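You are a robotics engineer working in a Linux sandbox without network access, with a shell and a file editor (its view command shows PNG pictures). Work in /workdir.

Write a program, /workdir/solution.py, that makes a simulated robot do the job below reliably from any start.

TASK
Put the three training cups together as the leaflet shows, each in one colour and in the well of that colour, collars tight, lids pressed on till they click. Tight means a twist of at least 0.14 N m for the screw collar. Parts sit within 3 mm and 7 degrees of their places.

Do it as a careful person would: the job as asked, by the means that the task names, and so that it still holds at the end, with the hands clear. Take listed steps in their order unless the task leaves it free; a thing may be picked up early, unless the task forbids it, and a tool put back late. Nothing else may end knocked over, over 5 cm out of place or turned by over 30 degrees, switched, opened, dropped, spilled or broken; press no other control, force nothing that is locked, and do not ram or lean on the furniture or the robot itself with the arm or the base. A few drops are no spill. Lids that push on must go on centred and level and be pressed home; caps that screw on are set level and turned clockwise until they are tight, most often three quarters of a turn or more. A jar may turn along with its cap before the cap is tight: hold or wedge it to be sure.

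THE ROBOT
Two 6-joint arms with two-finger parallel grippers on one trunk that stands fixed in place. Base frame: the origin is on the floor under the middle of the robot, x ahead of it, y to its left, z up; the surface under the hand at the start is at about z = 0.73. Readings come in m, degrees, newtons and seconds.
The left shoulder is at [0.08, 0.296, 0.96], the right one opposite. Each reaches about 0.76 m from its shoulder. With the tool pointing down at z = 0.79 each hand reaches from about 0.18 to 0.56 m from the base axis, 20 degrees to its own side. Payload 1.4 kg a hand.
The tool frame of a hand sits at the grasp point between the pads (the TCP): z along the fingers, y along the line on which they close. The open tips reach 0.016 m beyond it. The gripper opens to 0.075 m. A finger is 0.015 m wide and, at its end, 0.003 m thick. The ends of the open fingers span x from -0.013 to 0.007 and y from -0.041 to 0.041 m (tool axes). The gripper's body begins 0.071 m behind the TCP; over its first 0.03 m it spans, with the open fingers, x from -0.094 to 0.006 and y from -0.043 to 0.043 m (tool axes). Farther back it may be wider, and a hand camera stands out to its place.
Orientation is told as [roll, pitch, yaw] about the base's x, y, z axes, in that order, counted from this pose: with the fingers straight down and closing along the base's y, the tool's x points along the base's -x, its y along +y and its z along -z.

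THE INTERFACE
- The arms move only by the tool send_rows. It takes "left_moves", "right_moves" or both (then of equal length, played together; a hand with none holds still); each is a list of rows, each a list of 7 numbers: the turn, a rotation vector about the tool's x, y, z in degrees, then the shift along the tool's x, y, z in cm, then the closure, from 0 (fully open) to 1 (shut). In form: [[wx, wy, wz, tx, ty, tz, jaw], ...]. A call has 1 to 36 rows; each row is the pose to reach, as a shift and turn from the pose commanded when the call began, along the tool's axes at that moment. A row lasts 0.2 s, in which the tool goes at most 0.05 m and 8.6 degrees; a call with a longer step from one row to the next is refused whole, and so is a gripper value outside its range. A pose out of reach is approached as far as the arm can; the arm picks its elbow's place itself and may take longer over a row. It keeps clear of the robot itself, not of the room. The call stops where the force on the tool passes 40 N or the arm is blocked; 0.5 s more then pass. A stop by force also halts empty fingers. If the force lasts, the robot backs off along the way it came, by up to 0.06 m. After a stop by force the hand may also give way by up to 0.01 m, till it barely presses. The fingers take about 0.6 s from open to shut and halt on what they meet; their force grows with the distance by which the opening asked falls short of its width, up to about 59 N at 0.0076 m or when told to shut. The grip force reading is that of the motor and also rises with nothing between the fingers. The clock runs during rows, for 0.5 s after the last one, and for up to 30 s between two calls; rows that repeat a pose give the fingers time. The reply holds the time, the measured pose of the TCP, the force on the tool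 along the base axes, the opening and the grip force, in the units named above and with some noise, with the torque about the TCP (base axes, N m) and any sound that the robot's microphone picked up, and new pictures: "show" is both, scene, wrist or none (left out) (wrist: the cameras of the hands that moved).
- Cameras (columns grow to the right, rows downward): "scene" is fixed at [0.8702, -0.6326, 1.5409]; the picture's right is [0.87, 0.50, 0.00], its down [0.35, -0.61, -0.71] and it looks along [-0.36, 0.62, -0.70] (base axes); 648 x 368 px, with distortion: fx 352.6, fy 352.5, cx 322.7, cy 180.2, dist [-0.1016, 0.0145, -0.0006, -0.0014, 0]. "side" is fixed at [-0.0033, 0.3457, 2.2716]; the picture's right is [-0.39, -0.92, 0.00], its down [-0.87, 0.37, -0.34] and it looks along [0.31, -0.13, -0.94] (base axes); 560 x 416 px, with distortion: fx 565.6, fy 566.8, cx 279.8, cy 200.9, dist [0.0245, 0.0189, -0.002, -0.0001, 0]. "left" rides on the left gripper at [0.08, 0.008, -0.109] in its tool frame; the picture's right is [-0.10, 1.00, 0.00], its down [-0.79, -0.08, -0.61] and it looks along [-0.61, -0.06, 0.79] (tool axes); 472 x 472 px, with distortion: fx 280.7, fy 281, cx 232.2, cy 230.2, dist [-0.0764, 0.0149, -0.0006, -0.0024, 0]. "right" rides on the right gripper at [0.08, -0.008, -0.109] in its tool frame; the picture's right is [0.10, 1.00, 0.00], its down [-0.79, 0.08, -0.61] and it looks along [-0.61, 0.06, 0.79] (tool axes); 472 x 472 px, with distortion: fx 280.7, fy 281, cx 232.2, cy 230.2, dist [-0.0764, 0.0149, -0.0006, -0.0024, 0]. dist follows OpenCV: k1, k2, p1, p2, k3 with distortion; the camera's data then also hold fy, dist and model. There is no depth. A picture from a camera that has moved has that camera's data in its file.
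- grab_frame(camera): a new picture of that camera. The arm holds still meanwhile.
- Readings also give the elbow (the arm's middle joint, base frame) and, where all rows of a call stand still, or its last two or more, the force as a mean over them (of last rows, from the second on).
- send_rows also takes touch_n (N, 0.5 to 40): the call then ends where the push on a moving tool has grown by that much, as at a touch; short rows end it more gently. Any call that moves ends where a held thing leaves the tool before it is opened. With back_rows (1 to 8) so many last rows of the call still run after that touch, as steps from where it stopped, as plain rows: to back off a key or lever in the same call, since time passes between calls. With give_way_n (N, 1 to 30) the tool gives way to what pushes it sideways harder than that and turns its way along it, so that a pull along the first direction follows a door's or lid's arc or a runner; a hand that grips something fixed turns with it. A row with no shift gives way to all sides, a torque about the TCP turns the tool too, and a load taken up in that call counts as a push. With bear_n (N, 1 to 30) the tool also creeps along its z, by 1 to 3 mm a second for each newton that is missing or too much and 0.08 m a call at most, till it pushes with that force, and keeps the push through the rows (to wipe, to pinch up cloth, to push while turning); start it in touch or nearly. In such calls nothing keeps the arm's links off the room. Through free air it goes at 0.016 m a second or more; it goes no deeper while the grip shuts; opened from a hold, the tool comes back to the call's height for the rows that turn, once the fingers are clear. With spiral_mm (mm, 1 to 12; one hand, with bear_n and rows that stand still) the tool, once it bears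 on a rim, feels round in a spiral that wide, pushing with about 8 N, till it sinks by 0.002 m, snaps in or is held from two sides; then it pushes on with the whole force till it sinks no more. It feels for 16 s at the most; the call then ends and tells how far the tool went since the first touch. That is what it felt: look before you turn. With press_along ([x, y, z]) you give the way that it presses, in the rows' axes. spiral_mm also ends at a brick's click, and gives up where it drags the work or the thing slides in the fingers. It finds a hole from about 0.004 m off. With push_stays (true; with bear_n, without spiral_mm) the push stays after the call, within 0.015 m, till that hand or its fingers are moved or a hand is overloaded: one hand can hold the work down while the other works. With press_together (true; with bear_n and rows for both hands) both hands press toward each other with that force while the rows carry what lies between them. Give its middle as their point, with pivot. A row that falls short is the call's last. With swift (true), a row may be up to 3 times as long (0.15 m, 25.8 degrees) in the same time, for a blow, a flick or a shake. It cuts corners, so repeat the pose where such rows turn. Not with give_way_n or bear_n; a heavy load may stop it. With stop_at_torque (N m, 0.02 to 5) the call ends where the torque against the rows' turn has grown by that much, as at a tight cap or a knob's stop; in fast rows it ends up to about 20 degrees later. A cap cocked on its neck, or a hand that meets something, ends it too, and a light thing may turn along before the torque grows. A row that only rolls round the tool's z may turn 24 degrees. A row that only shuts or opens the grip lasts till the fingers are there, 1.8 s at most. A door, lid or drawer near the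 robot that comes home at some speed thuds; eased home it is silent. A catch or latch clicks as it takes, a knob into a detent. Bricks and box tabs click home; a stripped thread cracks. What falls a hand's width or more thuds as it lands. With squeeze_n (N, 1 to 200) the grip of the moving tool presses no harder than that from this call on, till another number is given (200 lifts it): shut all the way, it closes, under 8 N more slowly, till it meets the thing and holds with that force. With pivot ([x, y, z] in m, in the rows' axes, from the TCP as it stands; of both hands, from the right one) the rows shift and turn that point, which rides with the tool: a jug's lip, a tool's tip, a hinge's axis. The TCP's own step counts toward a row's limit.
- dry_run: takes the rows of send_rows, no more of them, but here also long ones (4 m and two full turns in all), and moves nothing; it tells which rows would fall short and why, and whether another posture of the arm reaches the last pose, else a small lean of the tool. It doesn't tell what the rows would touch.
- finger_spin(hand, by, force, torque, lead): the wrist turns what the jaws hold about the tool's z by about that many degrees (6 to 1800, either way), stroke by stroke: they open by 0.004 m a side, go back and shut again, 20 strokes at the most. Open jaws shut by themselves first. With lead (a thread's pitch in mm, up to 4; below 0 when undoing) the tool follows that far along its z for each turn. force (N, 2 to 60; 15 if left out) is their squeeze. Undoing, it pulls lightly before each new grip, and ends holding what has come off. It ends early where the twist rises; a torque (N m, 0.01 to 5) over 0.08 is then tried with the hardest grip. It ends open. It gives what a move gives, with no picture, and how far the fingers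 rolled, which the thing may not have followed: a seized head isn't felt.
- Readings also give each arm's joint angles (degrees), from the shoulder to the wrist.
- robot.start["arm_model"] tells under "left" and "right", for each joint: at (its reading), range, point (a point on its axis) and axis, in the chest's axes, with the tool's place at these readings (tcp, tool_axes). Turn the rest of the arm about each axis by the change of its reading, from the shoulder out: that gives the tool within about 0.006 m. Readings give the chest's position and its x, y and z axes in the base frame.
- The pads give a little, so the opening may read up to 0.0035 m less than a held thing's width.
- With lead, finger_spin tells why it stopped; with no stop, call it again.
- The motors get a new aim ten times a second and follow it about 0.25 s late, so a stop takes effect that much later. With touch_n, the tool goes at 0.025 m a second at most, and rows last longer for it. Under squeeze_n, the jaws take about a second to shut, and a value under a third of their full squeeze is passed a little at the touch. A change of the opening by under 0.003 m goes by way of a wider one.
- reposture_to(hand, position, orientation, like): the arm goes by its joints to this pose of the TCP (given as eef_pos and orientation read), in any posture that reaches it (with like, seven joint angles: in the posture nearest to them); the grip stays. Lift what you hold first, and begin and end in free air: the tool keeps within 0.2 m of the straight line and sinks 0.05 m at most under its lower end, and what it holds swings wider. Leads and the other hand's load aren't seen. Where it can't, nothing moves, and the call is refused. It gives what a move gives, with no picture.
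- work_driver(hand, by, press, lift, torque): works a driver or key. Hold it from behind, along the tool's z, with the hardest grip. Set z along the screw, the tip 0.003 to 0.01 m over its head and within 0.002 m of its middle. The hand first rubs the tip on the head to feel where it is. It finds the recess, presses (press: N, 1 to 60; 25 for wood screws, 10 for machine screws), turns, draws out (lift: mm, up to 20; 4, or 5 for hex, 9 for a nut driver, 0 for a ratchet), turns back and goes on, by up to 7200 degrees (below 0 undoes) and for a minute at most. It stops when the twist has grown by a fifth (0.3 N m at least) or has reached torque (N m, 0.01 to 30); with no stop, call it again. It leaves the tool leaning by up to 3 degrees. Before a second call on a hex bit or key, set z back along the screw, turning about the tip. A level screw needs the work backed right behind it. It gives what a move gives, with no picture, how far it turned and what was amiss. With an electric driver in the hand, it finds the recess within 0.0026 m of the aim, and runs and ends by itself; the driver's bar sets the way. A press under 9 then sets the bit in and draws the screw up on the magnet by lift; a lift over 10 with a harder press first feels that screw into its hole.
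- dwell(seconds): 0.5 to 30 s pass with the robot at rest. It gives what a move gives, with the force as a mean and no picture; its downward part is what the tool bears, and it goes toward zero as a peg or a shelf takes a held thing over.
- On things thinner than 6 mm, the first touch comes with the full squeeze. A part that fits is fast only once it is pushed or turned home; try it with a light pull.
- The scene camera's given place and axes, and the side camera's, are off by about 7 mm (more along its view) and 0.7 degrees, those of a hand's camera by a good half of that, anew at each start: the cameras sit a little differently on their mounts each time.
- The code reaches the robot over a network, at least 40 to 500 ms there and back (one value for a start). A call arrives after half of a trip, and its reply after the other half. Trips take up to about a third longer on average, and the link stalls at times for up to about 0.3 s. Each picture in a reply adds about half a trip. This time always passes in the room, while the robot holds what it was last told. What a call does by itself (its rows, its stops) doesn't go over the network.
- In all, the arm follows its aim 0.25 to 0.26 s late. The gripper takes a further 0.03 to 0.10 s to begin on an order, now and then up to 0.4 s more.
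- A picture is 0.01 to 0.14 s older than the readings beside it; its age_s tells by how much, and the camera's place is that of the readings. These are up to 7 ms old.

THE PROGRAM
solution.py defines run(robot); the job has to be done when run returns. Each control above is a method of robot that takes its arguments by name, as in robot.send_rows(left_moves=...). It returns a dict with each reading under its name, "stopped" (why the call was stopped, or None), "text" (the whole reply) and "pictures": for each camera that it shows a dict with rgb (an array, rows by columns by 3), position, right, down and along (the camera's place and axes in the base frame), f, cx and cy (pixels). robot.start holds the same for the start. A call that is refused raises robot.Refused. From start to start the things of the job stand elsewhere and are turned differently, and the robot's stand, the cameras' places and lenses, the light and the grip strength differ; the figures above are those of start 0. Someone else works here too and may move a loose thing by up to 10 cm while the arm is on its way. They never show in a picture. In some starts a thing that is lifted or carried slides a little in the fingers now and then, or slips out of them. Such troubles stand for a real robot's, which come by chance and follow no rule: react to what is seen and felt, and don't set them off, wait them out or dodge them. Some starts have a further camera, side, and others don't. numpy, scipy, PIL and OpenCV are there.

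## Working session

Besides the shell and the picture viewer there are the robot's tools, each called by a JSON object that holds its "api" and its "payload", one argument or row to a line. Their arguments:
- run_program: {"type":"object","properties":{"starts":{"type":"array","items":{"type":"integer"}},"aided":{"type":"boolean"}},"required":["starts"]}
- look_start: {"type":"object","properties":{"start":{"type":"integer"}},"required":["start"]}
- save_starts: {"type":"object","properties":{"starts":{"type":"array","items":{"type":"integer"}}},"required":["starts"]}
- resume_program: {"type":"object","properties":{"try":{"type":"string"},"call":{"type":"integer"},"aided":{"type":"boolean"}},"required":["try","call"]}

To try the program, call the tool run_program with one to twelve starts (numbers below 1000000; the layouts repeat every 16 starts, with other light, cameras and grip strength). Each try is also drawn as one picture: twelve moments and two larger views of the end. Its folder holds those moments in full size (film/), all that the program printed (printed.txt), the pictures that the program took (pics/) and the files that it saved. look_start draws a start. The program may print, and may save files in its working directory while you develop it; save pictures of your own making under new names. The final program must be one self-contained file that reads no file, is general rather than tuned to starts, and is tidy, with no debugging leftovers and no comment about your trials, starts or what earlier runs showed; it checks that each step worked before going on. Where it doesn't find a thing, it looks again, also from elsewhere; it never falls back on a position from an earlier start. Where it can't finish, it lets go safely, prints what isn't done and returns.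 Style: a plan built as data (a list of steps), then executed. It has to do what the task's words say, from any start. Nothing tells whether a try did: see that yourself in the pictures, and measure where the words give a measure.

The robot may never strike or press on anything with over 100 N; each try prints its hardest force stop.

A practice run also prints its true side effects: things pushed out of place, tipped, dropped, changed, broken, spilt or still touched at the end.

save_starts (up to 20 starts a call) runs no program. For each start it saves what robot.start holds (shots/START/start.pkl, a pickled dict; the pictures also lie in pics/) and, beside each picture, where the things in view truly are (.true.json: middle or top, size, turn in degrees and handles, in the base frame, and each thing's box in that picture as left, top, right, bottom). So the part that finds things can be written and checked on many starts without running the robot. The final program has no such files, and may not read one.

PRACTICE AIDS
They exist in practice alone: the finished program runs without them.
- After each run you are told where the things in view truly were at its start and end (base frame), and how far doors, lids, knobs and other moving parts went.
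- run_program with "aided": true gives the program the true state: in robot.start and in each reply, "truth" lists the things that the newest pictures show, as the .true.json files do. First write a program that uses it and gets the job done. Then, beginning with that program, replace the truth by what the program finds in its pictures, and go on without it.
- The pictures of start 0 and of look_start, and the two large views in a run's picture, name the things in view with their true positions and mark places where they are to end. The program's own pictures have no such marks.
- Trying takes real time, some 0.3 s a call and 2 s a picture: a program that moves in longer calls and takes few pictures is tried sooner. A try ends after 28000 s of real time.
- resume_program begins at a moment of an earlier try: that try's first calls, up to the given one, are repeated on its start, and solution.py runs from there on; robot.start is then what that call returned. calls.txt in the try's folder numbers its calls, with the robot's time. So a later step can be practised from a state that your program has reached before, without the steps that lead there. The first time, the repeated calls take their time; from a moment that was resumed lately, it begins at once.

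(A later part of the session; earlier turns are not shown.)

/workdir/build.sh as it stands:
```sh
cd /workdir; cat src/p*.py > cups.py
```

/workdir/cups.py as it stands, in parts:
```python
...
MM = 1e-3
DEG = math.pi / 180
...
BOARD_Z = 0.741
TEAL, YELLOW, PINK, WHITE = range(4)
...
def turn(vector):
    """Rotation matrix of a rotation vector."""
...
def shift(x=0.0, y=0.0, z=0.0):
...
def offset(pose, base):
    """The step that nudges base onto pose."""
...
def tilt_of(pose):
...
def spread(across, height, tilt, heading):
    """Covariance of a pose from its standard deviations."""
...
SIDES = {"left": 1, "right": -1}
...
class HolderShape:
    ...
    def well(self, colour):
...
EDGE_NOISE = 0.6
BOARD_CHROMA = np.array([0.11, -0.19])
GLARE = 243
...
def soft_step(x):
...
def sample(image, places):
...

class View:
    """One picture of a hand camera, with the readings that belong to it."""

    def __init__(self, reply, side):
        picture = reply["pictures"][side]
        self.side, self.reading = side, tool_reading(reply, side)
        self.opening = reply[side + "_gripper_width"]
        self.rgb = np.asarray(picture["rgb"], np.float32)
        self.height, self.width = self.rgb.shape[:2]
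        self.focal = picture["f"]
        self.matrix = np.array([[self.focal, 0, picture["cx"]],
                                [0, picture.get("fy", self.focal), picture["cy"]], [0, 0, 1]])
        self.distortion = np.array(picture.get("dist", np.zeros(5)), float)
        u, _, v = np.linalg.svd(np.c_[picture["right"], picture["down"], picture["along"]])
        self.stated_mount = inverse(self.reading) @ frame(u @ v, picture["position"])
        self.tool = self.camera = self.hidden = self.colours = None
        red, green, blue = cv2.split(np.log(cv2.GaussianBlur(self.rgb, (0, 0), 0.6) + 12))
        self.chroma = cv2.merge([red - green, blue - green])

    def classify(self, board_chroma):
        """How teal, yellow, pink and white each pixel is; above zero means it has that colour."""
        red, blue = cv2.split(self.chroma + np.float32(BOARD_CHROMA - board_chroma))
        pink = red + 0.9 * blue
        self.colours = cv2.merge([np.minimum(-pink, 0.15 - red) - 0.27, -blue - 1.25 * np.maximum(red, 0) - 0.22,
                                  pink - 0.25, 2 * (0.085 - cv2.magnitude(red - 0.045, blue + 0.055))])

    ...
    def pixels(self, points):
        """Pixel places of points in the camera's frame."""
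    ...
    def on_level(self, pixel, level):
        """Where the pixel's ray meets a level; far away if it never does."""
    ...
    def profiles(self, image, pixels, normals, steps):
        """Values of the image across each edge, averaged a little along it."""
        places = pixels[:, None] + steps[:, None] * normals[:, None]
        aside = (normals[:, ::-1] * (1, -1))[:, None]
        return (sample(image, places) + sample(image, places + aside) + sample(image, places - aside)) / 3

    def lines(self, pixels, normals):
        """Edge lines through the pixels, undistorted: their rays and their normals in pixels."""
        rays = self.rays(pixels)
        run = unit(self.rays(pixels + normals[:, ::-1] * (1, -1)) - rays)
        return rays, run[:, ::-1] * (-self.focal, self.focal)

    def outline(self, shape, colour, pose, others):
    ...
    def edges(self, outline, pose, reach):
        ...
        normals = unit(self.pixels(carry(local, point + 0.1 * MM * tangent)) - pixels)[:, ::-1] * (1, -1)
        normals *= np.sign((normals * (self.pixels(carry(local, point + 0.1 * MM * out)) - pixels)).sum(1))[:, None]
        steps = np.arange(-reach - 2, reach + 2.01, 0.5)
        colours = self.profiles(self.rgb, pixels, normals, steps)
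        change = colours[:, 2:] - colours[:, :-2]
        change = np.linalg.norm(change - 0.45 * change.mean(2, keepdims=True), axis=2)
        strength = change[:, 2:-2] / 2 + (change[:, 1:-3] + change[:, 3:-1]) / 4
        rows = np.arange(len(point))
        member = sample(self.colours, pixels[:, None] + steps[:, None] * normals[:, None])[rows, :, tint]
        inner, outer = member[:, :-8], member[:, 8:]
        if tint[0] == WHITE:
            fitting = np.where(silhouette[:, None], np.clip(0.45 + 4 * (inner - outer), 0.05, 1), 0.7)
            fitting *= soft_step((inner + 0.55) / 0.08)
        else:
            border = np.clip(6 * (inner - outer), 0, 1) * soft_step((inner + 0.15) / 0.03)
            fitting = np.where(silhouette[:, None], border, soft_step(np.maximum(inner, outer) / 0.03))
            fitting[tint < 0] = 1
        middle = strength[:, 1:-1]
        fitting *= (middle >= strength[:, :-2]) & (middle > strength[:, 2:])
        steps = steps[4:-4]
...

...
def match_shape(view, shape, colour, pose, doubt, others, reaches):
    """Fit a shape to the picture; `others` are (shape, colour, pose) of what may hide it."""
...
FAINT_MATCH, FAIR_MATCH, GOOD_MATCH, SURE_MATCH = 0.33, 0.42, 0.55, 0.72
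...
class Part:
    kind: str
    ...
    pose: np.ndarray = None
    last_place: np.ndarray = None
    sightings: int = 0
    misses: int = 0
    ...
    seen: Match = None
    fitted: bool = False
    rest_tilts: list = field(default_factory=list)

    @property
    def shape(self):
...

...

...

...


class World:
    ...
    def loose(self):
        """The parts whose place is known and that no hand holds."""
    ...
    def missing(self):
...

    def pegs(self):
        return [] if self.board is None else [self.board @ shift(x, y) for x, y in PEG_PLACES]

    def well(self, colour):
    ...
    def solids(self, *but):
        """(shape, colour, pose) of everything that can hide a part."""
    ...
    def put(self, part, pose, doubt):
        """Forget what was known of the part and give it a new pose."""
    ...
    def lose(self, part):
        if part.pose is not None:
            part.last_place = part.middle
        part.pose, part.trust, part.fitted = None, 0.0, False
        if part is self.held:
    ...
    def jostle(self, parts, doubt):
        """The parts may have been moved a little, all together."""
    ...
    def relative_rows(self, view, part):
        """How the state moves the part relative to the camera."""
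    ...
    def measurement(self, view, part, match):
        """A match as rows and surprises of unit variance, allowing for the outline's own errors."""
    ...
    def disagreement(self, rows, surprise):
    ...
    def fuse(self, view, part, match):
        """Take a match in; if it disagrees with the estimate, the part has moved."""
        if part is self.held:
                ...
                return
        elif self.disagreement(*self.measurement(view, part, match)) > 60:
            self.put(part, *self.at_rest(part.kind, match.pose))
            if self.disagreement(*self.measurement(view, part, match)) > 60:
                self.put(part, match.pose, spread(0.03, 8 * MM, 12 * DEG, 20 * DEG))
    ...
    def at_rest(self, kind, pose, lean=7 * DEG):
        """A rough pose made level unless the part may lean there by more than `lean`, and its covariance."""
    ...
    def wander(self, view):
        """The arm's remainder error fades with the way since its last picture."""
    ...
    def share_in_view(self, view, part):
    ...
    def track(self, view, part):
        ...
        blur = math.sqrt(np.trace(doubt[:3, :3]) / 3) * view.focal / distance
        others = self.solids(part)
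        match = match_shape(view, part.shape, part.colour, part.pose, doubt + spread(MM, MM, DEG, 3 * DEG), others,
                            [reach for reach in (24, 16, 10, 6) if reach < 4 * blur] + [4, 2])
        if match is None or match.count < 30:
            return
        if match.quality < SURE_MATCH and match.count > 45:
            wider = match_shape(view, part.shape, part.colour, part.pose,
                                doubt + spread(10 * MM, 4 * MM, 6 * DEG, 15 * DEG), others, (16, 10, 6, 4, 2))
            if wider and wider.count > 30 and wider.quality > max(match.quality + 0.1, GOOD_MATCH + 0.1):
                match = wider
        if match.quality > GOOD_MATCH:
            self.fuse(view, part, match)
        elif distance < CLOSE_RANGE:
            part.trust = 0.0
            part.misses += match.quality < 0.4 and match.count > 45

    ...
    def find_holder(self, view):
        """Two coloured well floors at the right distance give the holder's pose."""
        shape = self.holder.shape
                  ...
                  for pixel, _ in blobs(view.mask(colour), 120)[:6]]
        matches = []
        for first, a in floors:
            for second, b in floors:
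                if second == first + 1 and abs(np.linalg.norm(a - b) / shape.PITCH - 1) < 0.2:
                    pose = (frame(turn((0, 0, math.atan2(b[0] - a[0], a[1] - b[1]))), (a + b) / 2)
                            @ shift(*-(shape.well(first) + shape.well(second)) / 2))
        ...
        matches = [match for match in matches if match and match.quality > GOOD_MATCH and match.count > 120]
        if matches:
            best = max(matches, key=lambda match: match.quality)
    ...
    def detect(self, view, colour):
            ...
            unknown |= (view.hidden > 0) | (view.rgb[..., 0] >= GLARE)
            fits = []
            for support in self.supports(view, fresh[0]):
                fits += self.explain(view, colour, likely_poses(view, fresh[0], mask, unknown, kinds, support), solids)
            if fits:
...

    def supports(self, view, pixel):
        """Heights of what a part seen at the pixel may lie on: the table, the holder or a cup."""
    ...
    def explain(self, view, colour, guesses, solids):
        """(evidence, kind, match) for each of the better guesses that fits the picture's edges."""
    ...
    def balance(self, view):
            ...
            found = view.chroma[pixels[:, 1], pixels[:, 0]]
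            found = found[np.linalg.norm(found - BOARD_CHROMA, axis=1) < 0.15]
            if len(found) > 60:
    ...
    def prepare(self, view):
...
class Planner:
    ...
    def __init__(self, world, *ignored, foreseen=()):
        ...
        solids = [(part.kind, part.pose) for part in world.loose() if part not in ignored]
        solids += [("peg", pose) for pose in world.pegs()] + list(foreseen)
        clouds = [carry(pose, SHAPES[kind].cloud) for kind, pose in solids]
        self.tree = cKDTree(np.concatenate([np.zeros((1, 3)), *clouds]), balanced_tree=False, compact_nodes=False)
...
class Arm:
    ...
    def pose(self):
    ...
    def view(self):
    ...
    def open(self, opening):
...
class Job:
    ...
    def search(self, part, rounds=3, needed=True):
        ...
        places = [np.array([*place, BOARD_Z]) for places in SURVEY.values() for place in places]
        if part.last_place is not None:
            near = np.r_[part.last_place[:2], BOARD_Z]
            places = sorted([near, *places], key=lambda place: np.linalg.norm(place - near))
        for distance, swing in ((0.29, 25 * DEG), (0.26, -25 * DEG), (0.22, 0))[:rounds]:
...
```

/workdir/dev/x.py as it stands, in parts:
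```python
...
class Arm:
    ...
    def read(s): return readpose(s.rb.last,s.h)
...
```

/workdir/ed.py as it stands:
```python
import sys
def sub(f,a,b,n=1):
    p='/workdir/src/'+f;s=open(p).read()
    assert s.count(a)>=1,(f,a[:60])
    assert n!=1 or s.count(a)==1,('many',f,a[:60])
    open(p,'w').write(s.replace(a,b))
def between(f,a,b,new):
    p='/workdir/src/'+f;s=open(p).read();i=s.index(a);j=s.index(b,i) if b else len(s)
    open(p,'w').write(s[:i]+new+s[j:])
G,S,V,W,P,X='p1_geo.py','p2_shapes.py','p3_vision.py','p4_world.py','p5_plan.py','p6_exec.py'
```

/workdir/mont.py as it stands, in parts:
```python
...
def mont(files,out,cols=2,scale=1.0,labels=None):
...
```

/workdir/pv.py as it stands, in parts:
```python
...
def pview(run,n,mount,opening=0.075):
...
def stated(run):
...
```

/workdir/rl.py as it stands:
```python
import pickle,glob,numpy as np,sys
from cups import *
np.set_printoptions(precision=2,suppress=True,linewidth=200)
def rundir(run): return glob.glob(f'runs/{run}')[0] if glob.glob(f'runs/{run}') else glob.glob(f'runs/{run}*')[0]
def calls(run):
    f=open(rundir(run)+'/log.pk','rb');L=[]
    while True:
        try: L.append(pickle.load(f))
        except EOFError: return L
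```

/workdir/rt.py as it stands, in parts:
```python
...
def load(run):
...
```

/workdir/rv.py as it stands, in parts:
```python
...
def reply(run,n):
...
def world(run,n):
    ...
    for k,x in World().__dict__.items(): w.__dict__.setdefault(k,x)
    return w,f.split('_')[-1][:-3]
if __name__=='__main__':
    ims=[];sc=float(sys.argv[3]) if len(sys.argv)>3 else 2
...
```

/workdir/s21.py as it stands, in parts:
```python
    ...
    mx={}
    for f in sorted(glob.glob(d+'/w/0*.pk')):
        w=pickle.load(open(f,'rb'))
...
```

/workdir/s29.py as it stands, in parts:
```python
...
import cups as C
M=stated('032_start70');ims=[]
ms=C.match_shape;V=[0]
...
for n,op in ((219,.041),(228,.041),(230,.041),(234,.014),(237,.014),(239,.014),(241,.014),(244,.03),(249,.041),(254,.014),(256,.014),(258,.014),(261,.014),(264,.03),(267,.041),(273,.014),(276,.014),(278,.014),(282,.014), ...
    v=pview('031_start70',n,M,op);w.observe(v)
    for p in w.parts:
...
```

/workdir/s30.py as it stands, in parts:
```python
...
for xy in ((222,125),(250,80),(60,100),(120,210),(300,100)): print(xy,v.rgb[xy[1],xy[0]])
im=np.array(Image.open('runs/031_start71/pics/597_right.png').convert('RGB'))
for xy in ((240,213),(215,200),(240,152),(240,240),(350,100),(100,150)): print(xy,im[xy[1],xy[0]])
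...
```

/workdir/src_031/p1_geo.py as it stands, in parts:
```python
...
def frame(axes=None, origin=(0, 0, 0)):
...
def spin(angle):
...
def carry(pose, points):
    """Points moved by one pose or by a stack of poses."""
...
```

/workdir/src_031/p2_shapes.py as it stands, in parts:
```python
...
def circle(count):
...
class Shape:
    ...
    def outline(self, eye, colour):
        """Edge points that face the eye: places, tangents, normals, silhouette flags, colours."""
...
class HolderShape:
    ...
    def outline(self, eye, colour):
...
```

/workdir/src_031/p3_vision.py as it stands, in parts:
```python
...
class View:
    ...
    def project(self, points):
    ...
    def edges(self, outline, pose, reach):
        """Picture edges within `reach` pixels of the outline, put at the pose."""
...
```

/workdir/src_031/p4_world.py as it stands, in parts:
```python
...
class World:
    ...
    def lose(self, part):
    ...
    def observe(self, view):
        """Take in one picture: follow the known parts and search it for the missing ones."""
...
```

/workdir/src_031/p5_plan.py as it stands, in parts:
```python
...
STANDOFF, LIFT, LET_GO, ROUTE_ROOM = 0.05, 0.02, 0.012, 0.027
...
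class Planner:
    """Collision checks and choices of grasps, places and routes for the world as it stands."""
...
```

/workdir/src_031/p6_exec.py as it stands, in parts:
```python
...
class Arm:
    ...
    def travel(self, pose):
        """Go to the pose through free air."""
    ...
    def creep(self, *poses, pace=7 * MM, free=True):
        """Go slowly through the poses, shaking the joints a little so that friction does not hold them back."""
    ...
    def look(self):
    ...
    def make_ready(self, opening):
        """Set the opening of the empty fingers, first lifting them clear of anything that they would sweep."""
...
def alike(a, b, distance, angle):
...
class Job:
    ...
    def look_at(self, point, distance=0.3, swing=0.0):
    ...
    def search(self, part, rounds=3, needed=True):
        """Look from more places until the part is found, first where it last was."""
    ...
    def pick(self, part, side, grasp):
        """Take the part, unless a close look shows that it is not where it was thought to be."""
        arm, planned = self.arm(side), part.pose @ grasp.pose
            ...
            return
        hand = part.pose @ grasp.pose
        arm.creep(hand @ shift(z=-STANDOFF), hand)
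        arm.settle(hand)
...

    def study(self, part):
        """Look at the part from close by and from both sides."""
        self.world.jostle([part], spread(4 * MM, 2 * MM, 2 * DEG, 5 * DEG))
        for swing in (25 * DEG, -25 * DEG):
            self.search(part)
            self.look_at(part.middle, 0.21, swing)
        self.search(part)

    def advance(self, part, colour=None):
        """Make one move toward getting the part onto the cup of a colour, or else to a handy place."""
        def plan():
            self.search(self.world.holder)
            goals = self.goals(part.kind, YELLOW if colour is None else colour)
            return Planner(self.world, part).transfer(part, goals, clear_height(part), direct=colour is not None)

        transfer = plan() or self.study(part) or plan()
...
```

```bash
cd /workdir; export OMP_NUM_THREADS=1; grep -n "chroma\|CHROMA" src/*.py s1.py | cut -c1-150; cat > e3.py <<'EOF'
from ed import *
sub(V,"BOARD_CHROMA = np.array([0.11, -0.19])","BOARD_CHROMA = np.array([0.11, -0.19, 5.1])")
sub(V,"self.tool = self.camera = self.hidden = self.colours = None","self.tool = self.camera = self.hidden = self.colours = self.shine = None")
sub(V,"self.chroma = cv2.merge([red - green, blue - green])","self.chroma = cv2.merge([red - green, blue - green, np.minimum(np.minimum(red, green), blue)])")
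sub(V,'''        """How teal, yellow, pink and white each pixel is; above zero means it has that colour."""
        red, blue = cv2.split(self.chroma + np.float32(BOARD_CHROMA - board_chroma))
''','''        """How teal, yellow, pink and white each pixel is, and how much bleached by light; above zero means it is."""
        red, blue, paleness = cv2.split(self.chroma + np.float32(BOARD_CHROMA - board_chroma))
        self.shine = paleness - np.float32(BOARD_CHROMA[2] + 0.2)
''')
between(V,"        member = sample(self.colours","        middle = strength[:, 1:-1]",'''        places = pixels[:, None] + steps[:, None] * normals[:, None]
        member = sample(self.colours, places)[rows, :, tint]
        if tint[0] == WHITE:
            inner, outer = member[:, :-8], member[:, 8:]
            fitting = np.where(silhouette[:, None], np.clip(0.45 + 4 * (inner - outer), 0.05, 1), 0.7)
            fitting *= soft_step((inner + 0.55) / 0.08)
        else:
            fitting = np.maximum(bounding(member, silhouette), 0.6 * bounding(sample(self.shine, places), silhouette))
            fitting[tint < 0] = 1
''')
sub(V,'''class View:
''','''def bounding(member, silhouette):
    """How well each place along profiles of a colour's strength does as an edge of a part in that colour."""
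    inner, outer = member[:, :-8], member[:, 8:]
    border = np.clip(6 * (inner - outer), 0, 1) * soft_step((inner + 0.15) / 0.03)
    return np.where(silhouette[:, None], border, soft_step(np.maximum(inner, outer) / 0.03))


class View:
''')
sub(W,"found = found[np.linalg.norm(found - BOARD_CHROMA, axis=1) < 0.15]","found = found[np.linalg.norm((found - BOARD_CHROMA)[:, :2], axis=1) < 0.15]")
EOF
python3 e3.py; sh build.sh
cat > s31.py <<'EOF'
"""regression of matching: old vs new code on logged looks. s31.py RUNGLOB stride"""
from rv import *
import cups as C, cups_031 as O
def chromas(run):
    # board reference with brightness, from the survey's looks
    out={s:[] for s in SIDES};fs=sorted(glob.glob(rundir(run)+'/w/0*.pk'))
    for f in fs[8:70:4]:
        n=int(f.split('/')[-1][:4]);w=pickle.load(open(f,'rb'));h=f.split('_')[-1][:-3]
        if w.board is None or not w.surveyed or w.held: continue
        try: v=View(reply(run,n),h)
        except Exception: continue
        w.board_chromas=out;w.prepare(v)
    return out
def oldview(run,n,h,v,w):
    o=O.View(reply(run,n),h);o.hidden,o.tool,o.camera,o.colours=v.hidden,v.tool,v.camera,v.colours;return o
if __name__=='__main__':
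  R=[];rng=np.random.default_rng(0)
  for d in sorted(glob.glob('runs/'+sys.argv[1])):
    run=d.split('/')[-1];ch=chromas(run);print(run,{s:np.median(c,0) if c else None for s,c in ch.items()})
    for f in sorted(glob.glob(d+'/w/0*.pk'))[12::int(sys.argv[2])]:
        n=int(f.split('/')[-1][:4]);w,h=world(run,n)
        if not w.surveyed: continue
        try: v=View(reply(run,n),h)
        except Exception: continue
        w.board_chromas={s:list(c) for s,c in ch.items()};w.wander(v);w.prepare(v);o=oldview(run,n,h,v,w)
        for p in w.loose():
            if p.colour==WHITE or w.share_in_view(v,p)<.25 or np.linalg.norm(p.middle-v.camera[:3,3])>.42: continue
            rows=w.relative_rows(v,p);doubt=rows@w.doubt@rows.T+spread(MM,MM,DEG,3*DEG);oth=w.solids(p)
            a=match_shape(o,p.shape,p.colour,p.pose,doubt,oth,(10,6,4,2));b=match_shape(v,p.shape,p.colour,p.pose,doubt,oth,(10,6,4,2))
            if not(a and b) or a.count<45: continue
            an=rng.uniform(0,6.28);ph=shift(.06*np.cos(an),.06*np.sin(an))@p.pose;wd=doubt+spread(10*MM,4*MM,6*DEG,15*DEG)
            c=[match_shape(x,p.shape,p.colour,ph,wd,oth,(16,10,6,4,2)) for x in (o,v)]
            c=[m.quality if m and m.count>45 and np.linalg.norm(m.pose[:3,3]-p.pose[:3,3])>.02 else 0 for m in c]
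            R.append((a.quality,b.quality,np.linalg.norm(a.middle-b.middle)*1000,*c))
            if abs(a.quality-b.quality)>.12 or c[1]>.45: print('  ',n,p,'%.2f -> %.2f d%.1f phantom %.2f -> %.2f'%R[-1])
  R=np.array(R);print(len(R),'mean q',R[:,:2].mean(0),'unseen',(R[:,:2]<.55).sum(0),'miss',(R[:,:2]<.4).sum(0),'shift p50/95/99',np.percentile(R[R[:,0]>.6,2],[50,95,99]),'phantom>.4',(R[:,3:]>.4).sum(0),'>.55',(R[:,3:]>.55).sum(0))
EOF
(python3 s31.py '033_start7*' 3 > o1.txt &  python3 s31.py '030_start5[0-9]' 24 > o2.txt; wait); cat o1.txt o2.txt
```

```text
src/p3_vision.py:9:BOARD_CHROMA = np.array([0.11, -0.19])
src/p3_vision.py:55:        self.chroma = cv2.merge([red - green, blue - green])
src/p3_vision.py:57:    def classify(self, board_chroma):
src/p3_vision.py:59:        red, blue = cv2.split(self.chroma + np.float32(BOARD_CHROMA - board_chroma))
src/p4_world.py:60:        self.board_chromas = {side: [] for side in SIDES}
src/p4_world.py:433:        chromas = self.board_chromas[view.side]
src/p4_world.py:437:            found = view.chroma[pixels[:, 1], pixels[:, 0]]
src/p4_world.py:438:            found = found[np.linalg.norm(found - BOARD_CHROMA, axis=1) < 0.15]
src/p4_world.py:440:                chromas.append(np.median(found, 0))
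src/p4_world.py:441:        view.classify(np.median(chromas, 0) if chromas else BOARD_CHROMA)
033_start71 {'left': array([ 0.1 , -0.17,  5.25], dtype=float32), 'right': array([ 0.09, -0.19,  5.03], dtype=float32)}
   171 yellow collar 0.59 -> 0.71 d0.7 phantom 0.03 -> 0.10
   234 teal ring 0.88 -> 0.88 d0.0 phantom 0.28 -> 0.49
033_start72 {'left': array([ 0.1 , -0.22,  4.94], dtype=float32), 'right': array([ 0.1 , -0.21,  4.77], dtype=float32)}
   161 yellow lid 0.75 -> 0.91 d0.1 phantom 0.00 -> 0.00
   196 pink cup 0.78 -> 0.78 d0.0 phantom 0.00 -> 0.52
   276 yellow cup 0.76 -> 0.76 d0.0 phantom 0.50 -> 0.50
222 mean q [0.79 0.79] unseen [2 2] miss [2 2] shift p50/95/99 [0.   0.02 0.16] phantom>.4 [1 3] >.55 [0 0]
030_start50 {'left': array([ 0.14, -0.19,  5.06], dtype=float32), 'right': array([ 0.12, -0.18,  5.2 ], dtype=float32)}
030_start51 {'left': array([ 0.14, -0.2 ,  4.95], dtype=float32), 'right': array([ 0.15, -0.18,  5.13], dtype=float32)}
030_start52 {'left': array([ 0.12, -0.2 ,  5.06], dtype=float32), 'right': array([ 0.14, -0.18,  5.08], dtype=float32)}
030_start53 {'left': array([ 0.1 , -0.17,  5.26], dtype=float32), 'right': array([ 0.07, -0.17,  5.15], dtype=float32)}
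030_start54 {'left': array([-0.  , -0.14,  5.14], dtype=float32), 'right': array([ 0.13, -0.22,  5.05], dtype=float32)}
030_start55 {'left': array([ 0.11, -0.2 ,  5.15], dtype=float32), 'right': array([ 0.09, -0.17,  4.99], dtype=float32)}
030_start56 {'left': array([ 0.12, -0.22,  4.97], dtype=float32), 'right': array([ 0.11, -0.2 ,  4.98], dtype=float32)}
   567 teal ring 0.90 -> 0.90 d0.0 phantom 0.57 -> 0.70
030_start58 {'left': array([ 0.09, -0.18,  5.15], dtype=float32), 'right': None}
030_start59 {'left': array([ 0.18, -0.2 ,  5.02], dtype=float32), 'right': array([ 0.12, -0.17,  5.01], dtype=float32)}
216 mean q [0.82 0.82] unseen [1 1] miss [0 0] shift p50/95/99 [0.   0.01 0.05] phantom>.4 [5 3] >.55 [2 1]
```

```bash
cd /workdir; export OMP_NUM_THREADS=1; cat > s32.py <<'EOF'
from pv import *
from s31 import chromas,oldview
import cups as C
run='033_start72';ch=chromas(run)
w0,_=world(run,166);ring=[p for p in w0.parts if p.kind=='ring' and p.colour==1][0];P=ring.pose
for n in (166,169,171,173,184,187):
    w,h=world(run,n);v=View(reply(run,n),h);w.board_chromas={s:list(c) for s,c in ch.items()};w.prepare(v);o=oldview(run,n,h,v,w);o.shine=v.shine*0-1
    for x in (o,v):
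        m=match_shape(x,ring.shape,1,P,spread(3*MM,3*MM,2*DEG,3*DEG),[],(10,6,4,2));print(n,m and ('%.2f/%d'%(m.quality,m.count),np.round(offset(m.pose,P)[:3]*1000,1)),end=' | ')
    print()
run='033_start71';ch=chromas(run);M=stated(run)
w,h=world(run,int(sorted(glob.glob(f'runs/{run}/w/0*right.pk'))[-1].split('/')[-1][:4]));col=[p for p in w.parts if p.kind=='collar' and p.colour==2][0];w.held=None
for n in (595,597,600,603,609):
    v=pview('031_start71',n,M);w.board_chromas={s:list(c) for s,c in ch.items()};w.prepare(v);s=v.shine
    for k in (s*0-1,s):
        v.shine=k;m=match_shape(v,col.shape,2,col.pose,spread(3*MM,3*MM,2*DEG,3*DEG),[],(16,10,6,4,2));print(n,m and ('%.2f/%d'%(m.quality,m.count),np.round(m.pose[:3,3]*1000,1),round(tilt_of(m.pose)/DEG,1)),end=' | ')
    print()
EOF
python3 s32.py
```

```text
166 ('0.47/198', array([ 0.4,  1.1, -0.4])) | 166 ('0.82/198', array([ 0.4,  1.1, -0.6])) | 
169 ('0.53/206', array([-0.4, -0.3,  0.3])) | 169 ('0.80/206', array([-0.3, -0.4,  0.7])) | 
171 ('0.55/167', array([-0.4, -0.1,  0.6])) | 171 ('0.82/167', array([-0.4, -0.2,  0.8])) | 
173 ('0.46/191', array([ 0.5, -0.5, -0.3])) | 173 ('0.79/192', array([ 0.5, -0.8, -0.3])) | 
184 ('0.49/196', array([ 1.2, -0.7, -0.1])) | 184 ('0.83/196', array([ 1.2, -0.8, -0.2])) | 
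187 ('0.53/206', array([-0.3,  0.2,  0.2])) | 187 ('0.82/206', array([-0.2,  0.1,  0.4])) | 
595 ('0.73/159', array([ 454.4, -427.5,  728.7]), 0.7) | 595 ('0.78/155', array([ 454.4, -427.5,  728.8]), 0.7) | 
597 ('0.30/163', array([ 455.1, -428.7,  723.5]), 3.9) | 597 ('0.42/135', array([ 456.3, -430.9,  722.4]), 5.2) | 
600 ('0.73/166', array([ 454.6, -427.6,  729.7]), 0.1) | 600 ('0.74/166', array([ 454.6, -427.6,  729.7]), 0.1) | 
603 ('0.32/166', array([ 455.7, -429.7,  721.1]), 4.6) | 603 ('0.42/137', array([ 456.8, -430.9,  720. ]), 6.2) | 
609 ('0.33/164', array([ 456.4, -430.5,  719.6]), 4.5) | 609 ('0.43/140', array([ 457.2, -431.4,  719. ]), 6.2) | 
```

```bash
cd /workdir; export OMP_NUM_THREADS=1; cat > s33.py <<'EOF'
from pv import *
from s31 import chromas
run='033_start71';ch=chromas(run);M=stated(run)
w,h=world(run,int(sorted(glob.glob(f'runs/{run}/w/0*right.pk'))[-1].split('/')[-1][:4]));col=[p for p in w.parts if p.kind=='collar' and p.colour==2][0];w.held=None
print(col.pose[:3,3],tilt_of(col.pose)/DEG);ims=[]
for n in (595,597,603):
    v=pview('031_start71',n,M);w.board_chromas={s:list(c) for s,c in ch.items()};w.prepare(v)
    P=frame(None,(.4545,-.4275,.7295))
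    for d in (spread(.3*MM,.3*MM,.3*DEG,3*DEG),spread(2*MM,1*MM,1*DEG,3*DEG)):
      for rc in ((4,2),(10,6,4,2)):
        m=match_shape(v,col.shape,2,P,d,[],rc);print(n,rc,'%.2f/%d'%(m.quality,m.count),np.round(m.pose[:3,3]*1000,1),round(tilt_of(m.pose)/DEG,1))
    o=v.outline(col.shape,2,P,[]);e=v.edges(o,P,6);U=v.project(carry(P,o.points));sc=5;x0,y0=175,110
    for src in (v.rgb[...,::-1],np.repeat(np.clip(128+v.colours[...,2:3]*400,0,255),3,2)):
        im=cv2.resize(np.ascontiguousarray(src[y0:y0+125,x0:x0+125]).astype(np.uint8),None,fx=sc,fy=sc,interpolation=cv2.INTER_CUBIC)
        for u,wt,s in zip(U,e.weights,o.silhouette): cv2.circle(im,tuple(np.round((u-(x0,y0)+.5)*sc).astype(int)),2 if s else 1,(255,0,0) if wt>.4 else (0,0,255),-1)
        ims.append(im)
mont(ims[::2]+ims[1::2],'v/a.png',3,1)
EOF
python3 s33.py
```

```text
[ 0.45 -0.43  0.73] 0.024825345090516208
595 (4, 2) 0.75/163 [ 454.4 -427.2  729.2] 0.3
595 (10, 6, 4, 2) 0.76/162 [ 454.4 -427.2  729.2] 0.3
595 (4, 2) 0.75/163 [ 454.4 -427.4  728.9] 0.6
595 (10, 6, 4, 2) 0.75/163 [ 454.4 -427.4  728.9] 0.6
597 (4, 2) 0.74/146 [ 454.8 -428.   729.9] 0.1
597 (10, 6, 4, 2) 0.74/146 [ 454.8 -428.   729.9] 0.2
597 (4, 2) 0.75/146 [ 455.1 -428.4  729.5] 0.6
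597 (10, 6, 4, 2) 0.75/146 [ 455.1 -428.4  729.5] 0.6
603 (4, 2) 0.72/153 [ 454.8 -427.7  729.5] 0.2
603 (10, 6, 4, 2) 0.73/153 [ 454.8 -427.7  729.5] 0.2
603 (4, 2) 0.73/153 [ 455.2 -428.3  728.9] 0.6
603 (10, 6, 4, 2) 0.73/153 [ 455.2 -428.3  728.9] 0.6
```

View /workdir/v/a.png

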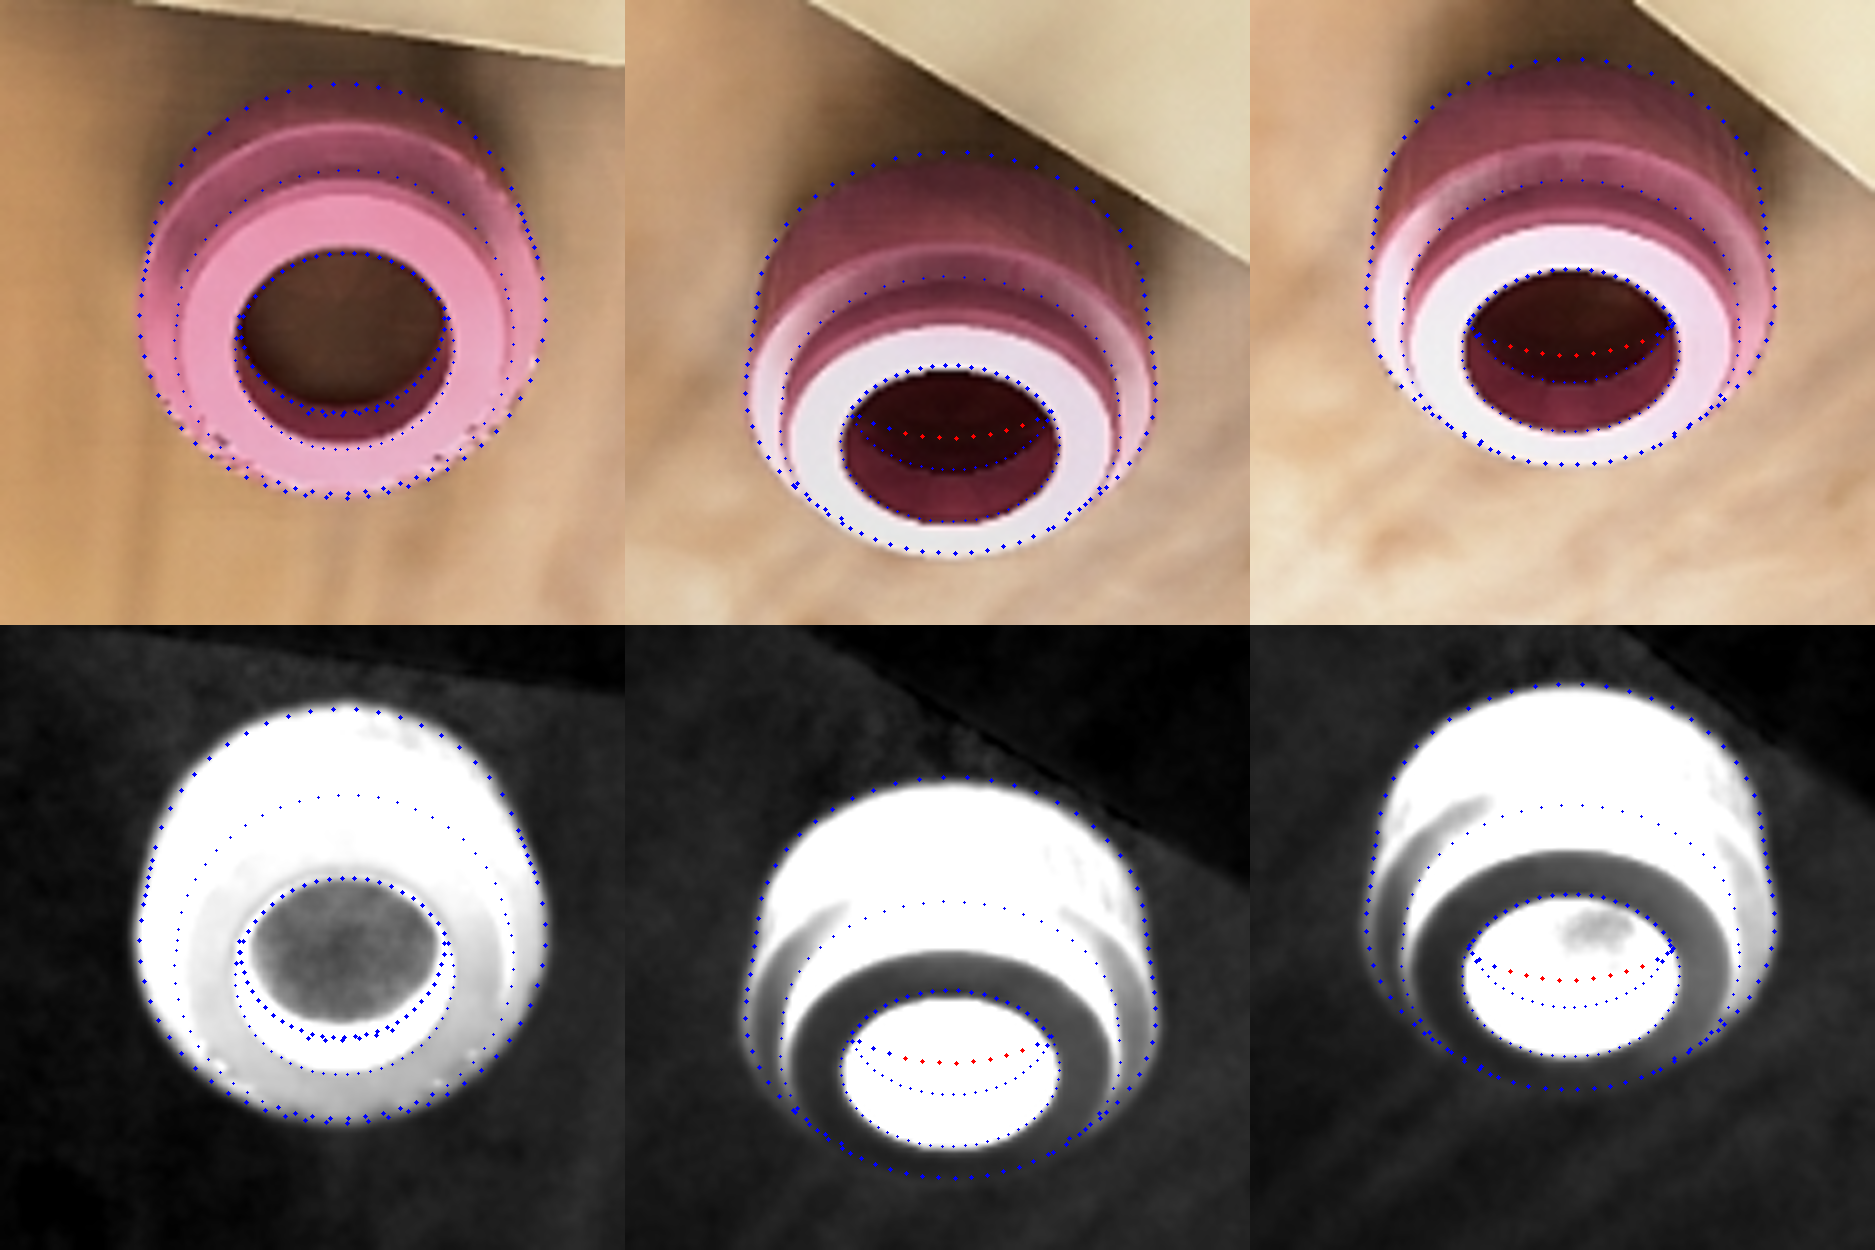

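```bash
cd /workdir; export OMP_NUM_THREADS=1; cat > e3.py <<'EOF'
from ed import *
sub(W,"    last_place: np.ndarray = None\n","    last_pose: np.ndarray = None\n")
sub(W,"    fitted: bool = False\n","    fitted: bool = False\n    was_fitted: bool = False\n    studied: bool = False\n")
sub(W,'''    def pegs(self):''','''    def ghosts(self):
        """The missing parts that may well still stand where they were: the holder and what was fitted."""
        return [part for part in self.missing()
                if part.was_fitted or part is self.holder and part.last_pose is not None]

    def pegs(self):''')
sub(W,"            part.last_place = part.middle\n","            part.last_pose, part.was_fitted = part.pose, part.fitted\n")
sub(W,'''        elif self.disagreement(*self.measurement(view, part, match)) > 60:
            self.put(part, *self.at_rest(part.kind, match.pose))
''','''        elif part.fitted:
            if self.disagreement(*self.measurement(view, part, match)) > 35:
                self.jostle([part], spread(1.5 * MM, MM * (part.kind in ("collar", "lid")), 0, 15 * DEG))
                if self.disagreement(*self.measurement(view, part, match)) > 35:
                    part.misses += 1
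                    return
        elif self.disagreement(*self.measurement(view, part, match)) > 60:
            self.put(part, *self.at_rest(part.kind, match.pose))
''')
sub(W,'''"""Take a match in; if it disagrees with the estimate, the part has moved."""''','''"""Take a match in; if it disagrees with the estimate, the part has moved, but a fitted one stays level."""''')
between(W,"        others = self.solids(part)\n        match = match_shape(view, part.shape, part.colour, part.pose, doubt + spread(MM, MM, DEG, 3 * DEG), others,","        if match.quality > GOOD_MATCH:\n",'''        others = self.solids(part)

        def fit(leeway, reaches):
            return match_shape(view, part.shape, part.colour, part.pose, doubt + leeway, others, reaches)

        match = fit(spread(MM, MM, DEG, 3 * DEG), [reach for reach in (24, 16, 10, 6) if reach < 4 * blur] + [4, 2])
        if match is None or match.count < 30:
            return
        for leeway, reaches in ((spread(0.5 * MM, 0.3 * MM, 0.3 * DEG, DEG), (3, 2)),
                                (spread(10 * MM, 4 * MM, 6 * DEG, 15 * DEG), (16, 10, 6, 4, 2))):
            if match.quality < SURE_MATCH and match.count > 45:
                other = fit(leeway, reaches)
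                if other and other.count > 30 and other.quality > max(match.quality + 0.1, GOOD_MATCH + 0.1):
                    match = other
''')
sub(W,'''        matches = []
        for first, a in floors:''','''        poses = [] if self.holder.last_pose is None else [self.holder.last_pose]
        for first, a in floors:''')
between(W,"                    pose = (frame(turn((0, 0, math.atan2(b[0] - a[0]","        if matches:",'''                    poses.append(frame(turn((0, 0, math.atan2(b[0] - a[0], a[1] - b[1]))), (a + b) / 2)
                                 @ shift(*-(shape.well(first) + shape.well(second)) / 2))
        matches = [match_shape(view, shape, None, pose, spread(0.02, 0.02, 4 * DEG, 6 * DEG), self.solids(),
                               (14, 10, 7, 5, 3, 2)) for pose in poses]
        matches = [match for match in matches if match and match.quality > GOOD_MATCH and match.count > 100]
''')
sub(W,'''"""Two coloured well floors at the right distance give the holder's pose."""''','''"""Two coloured well floors at the right distance give the holder's pose, if it is not where it was."""''')
sub(W,'''            fits = []
            for support in self.supports(view, fresh[0]):
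''','''            fits = self.recall(view, colour, fresh[0], solids)
            for support in self.supports(view, fresh[0]):
''')
sub(W,'''    def supports(self, view, pixel):''','''    def recall(self, view, colour, pixel, solids):
        """(evidence, kind, match) for each lost part that fits the patch at the pixel where it last was."""
        fits = []
        for part in self.missing():
            if part.colour == colour and part.last_pose is not None:
                middle = carry(part.last_pose, part.shape.centre[None])[0]
                if np.linalg.norm(view.on_level(pixel, middle[2]) - middle) < 0.07:
                    ghosts = [(other.shape, other.colour, other.last_pose)
                              for other in self.ghosts() if other is not part]
                    fits += self.explain(view, colour, [(0.6, part.kind, part.last_pose)], solids + ghosts)
        return fits

    def supports(self, view, pixel):''')
sub(P,'''        solids += [("peg", pose) for pose in world.pegs()] + list(foreseen)
''','''        solids += [(part.kind, part.last_pose) for part in world.ghosts()]
        solids += [("peg", pose) for pose in world.pegs()] + list(foreseen)
''')
sub(X,'''        if part.last_place is not None:
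            near = np.r_[part.last_place[:2], BOARD_Z]
''','''        if part.last_pose is not None:
            near = np.r_[carry(part.last_pose, part.shape.centre[None])[0, :2], BOARD_Z]
''')
EOF
python3 e3.py; sh build.sh; grep -n "last_place" cups.py dev/wrap.py
```

```text
(no output)
```

```bash
cd /workdir; export OMP_NUM_THREADS=1; cat > e3.py <<'EOF'
from ed import *
sub(W,"    was_fitted: bool = False\n","")
between(W,"    def ghosts(self):","    def pegs(self):",'''    def lost(self):
        """The missing parts whose place was once known."""
        return [part for part in self.missing() if part.last_pose is not None]

    def ghosts(self):
        """(kind, pose) of what may still be there though it is lost: the holder, or a whole cup in its well."""
        ghosts = [("holder", part.last_pose) for part in self.lost() if part is self.holder]
        holder = self.holder.last_pose if ghosts else self.holder.pose
        for part in self.lost():
            if part.kind == "cup" and holder is not None:
                well = holder @ shift(*self.holder.shape.well(part.colour)) @ spin(math.pi / 2)
                ghosts += [("cup", well), ("ring", well @ shift(z=0.08)), ("lid", well @ shift(z=0.1))]
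        return ghosts

''')
sub(W,"part.last_pose, part.was_fitted = part.pose, part.fitted","part.last_pose = part.pose")
between(W,"        fits = []\n        for part in self.missing():","    def supports(self",'''        fits = []
        for part in self.lost():
            middle = carry(part.last_pose, part.shape.centre[None])[0]
            if part.colour == colour and np.linalg.norm(view.on_level(pixel, middle[2]) - middle) < 0.07:
                stack = [(other.shape, other.colour, other.last_pose) for other in self.lost()
                         if other is not part and np.linalg.norm((other.last_pose - part.last_pose)[:2, 3]) < 0.01]
                fits += self.explain(view, colour, [(0.6, part.kind, part.last_pose)], solids + stack)
        return fits

''')
sub(P,'''        solids += [(part.kind, part.last_pose) for part in world.ghosts()]
        solids += [("peg", pose) for pose in world.pegs()] + list(foreseen)
''','''        solids += [("peg", pose) for pose in world.pegs()] + world.ghosts() + list(foreseen)
''')
between(X,'''        """Take the part, unless a close look''',"        hand = part.pose @ grasp.pose\n        arm.creep(hand @",'''        """Take the part, unless a close look shows it elsewhere; if it does not show at all, study it first."""
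        arm, planned = self.arm(side), part.pose @ grasp.pose
        arm.make_ready(grasp.opening)
        arm.travel(planned @ shift(z=-STANDOFF))
        arm.look()
        studied, part.studied = part.studied, False
        if not (part.seen or studied):
            return self.study(part)
        if part.pose is None or not alike(part.pose @ grasp.pose, planned, 8 * MM, 10 * DEG):
            return
''')
between(X,"    def study(self, part):","    def advance(",'''    def study(self, part):
        """Look at the part from close by and from both sides; if neither look shows it, search for it."""
        self.search(part)
        self.world.jostle([part], spread(4 * MM, 2 * MM, 2 * DEG, 5 * DEG))
        shown = False
        for swing in (25 * DEG, -25 * DEG):
            self.search(part)
            self.look_at(part.middle, 0.21, swing)
            shown |= bool(part.seen)
        if not shown:
            self.world.lose(part)
        self.search(part)
        part.studied = True

''')
EOF
python3 e3.py; sh build.sh; python3 - <<'EOF'
import re
s=open('rv.py').read()
if 'last_pose' not in s:
    s=s.replace("    return w,f.split","    for p in w.parts: p.__dict__.setdefault('last_pose',None)\n    w.board_chromas={s:[np.r_[c,5.0][:3] for c in l] for s,l in w.board_chromas.items()}\n    return w,f.split")
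open('rv.py','w').write(s)
EOF
cat > s34.py <<'EOF'
from pv import *
from s31 import chromas
def st(p): return f'{p} '+('LOST' if p.pose is None else f"{np.round(p.pose[:3,3]*1000,1)} t{tilt_of(p.pose)/DEG:.1f} {p.seen and round(p.seen.quality,2)} m{p.misses}")
# 1: the sunlit ring, lost: detection with and without memory
run='033_start72';ch=chromas(run)
w0,_=world(run,166);P=[p for p in w0.parts if p.kind=='ring' and p.colour==1][0].pose
for mem in (0,1):
  for n in (169,171,173):
    w,h=world(run,n);w.board_chromas={s:list(c) for s,c in ch.items()};r=[p for p in w.parts if p.kind=='ring' and p.colour==1][0];r.last_pose=P if mem else None
    w.observe(View(reply(run,n),h));print(mem,n,st(r))
# 2: the fitted pink cup
M=stated('032_start70');ch=chromas('032_start70')
w,h=world('032_start70',194);w.board_chromas={s:list(c) for s,c in ch.items()}
cup,ring=[p for p in w.parts if p.colour==2 and p.kind in('cup','ring')]
for n,op in ((219,.041),(228,.041),(230,.041),(234,.014),(237,.014),(239,.014),(244,.03),(264,.03),(276,.014),(278,.014)):
    w.observe(pview('031_start70',n,M,op));print(n,st(cup),'|',st(ring))
# 3: lose the stack and the holder, find again
import copy
for what in ((cup,ring),(w.holder,)):
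  for n in (289,291,295,320,324,329):
    w2=copy.deepcopy(w);ps=[w2.parts[p.index] for p in what]
    for p in ps: w2.lose(p)
    g=len(w2.ghosts());Planner(w2)
    w2.observe(pview('031_start70',n,M,.014 if n!=329 else .075));print(n,g,*map(st,ps))
EOF
python3 s34.py
```

```text
0 169 yellow ring LOST
0 171 yellow ring [ 341.  -200.5  756.2] t64.6 0.82 m0
0 173 yellow ring [ 341.3 -199.6  754.5] t64.4 0.79 m0
1 169 yellow ring [ 341.2 -200.6  755.8] t64.5 0.8 m0
1 171 yellow ring [ 341.  -200.5  756.3] t64.6 0.82 m0
1 173 yellow ring [ 341.3 -199.6  754.5] t64.4 0.79 m0
219 pink cup [ 451.2 -159.8  748.1] t0.5 None m1 | pink ring [ 452.4 -159.7  828.3] t0.1 0.75 m0
228 pink cup [ 451.2 -159.9  748.2] t0.5 None m1 | pink ring [ 452.4 -159.9  828.3] t0.1 0.57 m0
230 pink cup [ 450.9 -160.5  748.2] t0.5 None m1 | pink ring [ 452.2 -160.5  828.4] t0.2 0.83 m0
234 pink cup [ 450.9 -160.6  748.2] t0.5 None m1 | pink ring [ 452.2 -160.6  828.4] t0.2 None m0
237 pink cup [ 451.6 -160.8  748.2] t0.5 0.77 m0 | pink ring [ 452.6 -160.7  828.3] t0.2 0.85 m0
239 pink cup [ 451.7 -160.7  748.2] t0.5 0.78 m0 | pink ring [ 452.6 -160.7  828.3] t0.3 0.83 m0
244 pink cup [ 451.4 -160.7  748.2] t0.6 0.74 m0 | pink ring [ 452.7 -160.8  828.2] t0.3 0.78 m0
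264 pink cup [ 451.1 -160.2  748.2] t0.5 0.92 m0 | pink ring [ 452.5 -160.7  828.2] t0.3 None m0
276 pink cup [ 451.2 -160.6  748.2] t0.5 0.7 m0 | pink ring [ 452.5 -160.8  828.2] t0.3 0.82 m0
278 pink cup [ 451.2 -160.8  748.2] t0.5 0.57 m0 | pink ring [ 452.6 -160.9  828.2] t0.3 0.8 m0
289 3 pink cup LOST pink ring [ 450.1 -159.6  828.4] t0.7 0.77 m0
291 3 pink cup [ 448.2 -161.6  749.1] t0.7 0.79 m0 pink ring [ 451.1 -160.   828.2] t4.8 0.72 m0
295 3 pink cup [ 447.8 -164.8  746.9] t4.0 0.81 m0 pink ring [ 448.3 -162.8  831.2] t4.2 0.73 m0
320 3 pink cup LOST pink ring LOST
324 3 pink cup LOST pink ring LOST
329 3 pink cup [ 454.9 -165.   751.2] t11.7 0.69 m0 pink ring LOST
289 1 holder LOST
291 1 holder LOST
295 1 holder LOST
320 1 holder LOST
324 1 holder LOST
329 1 holder LOST
```

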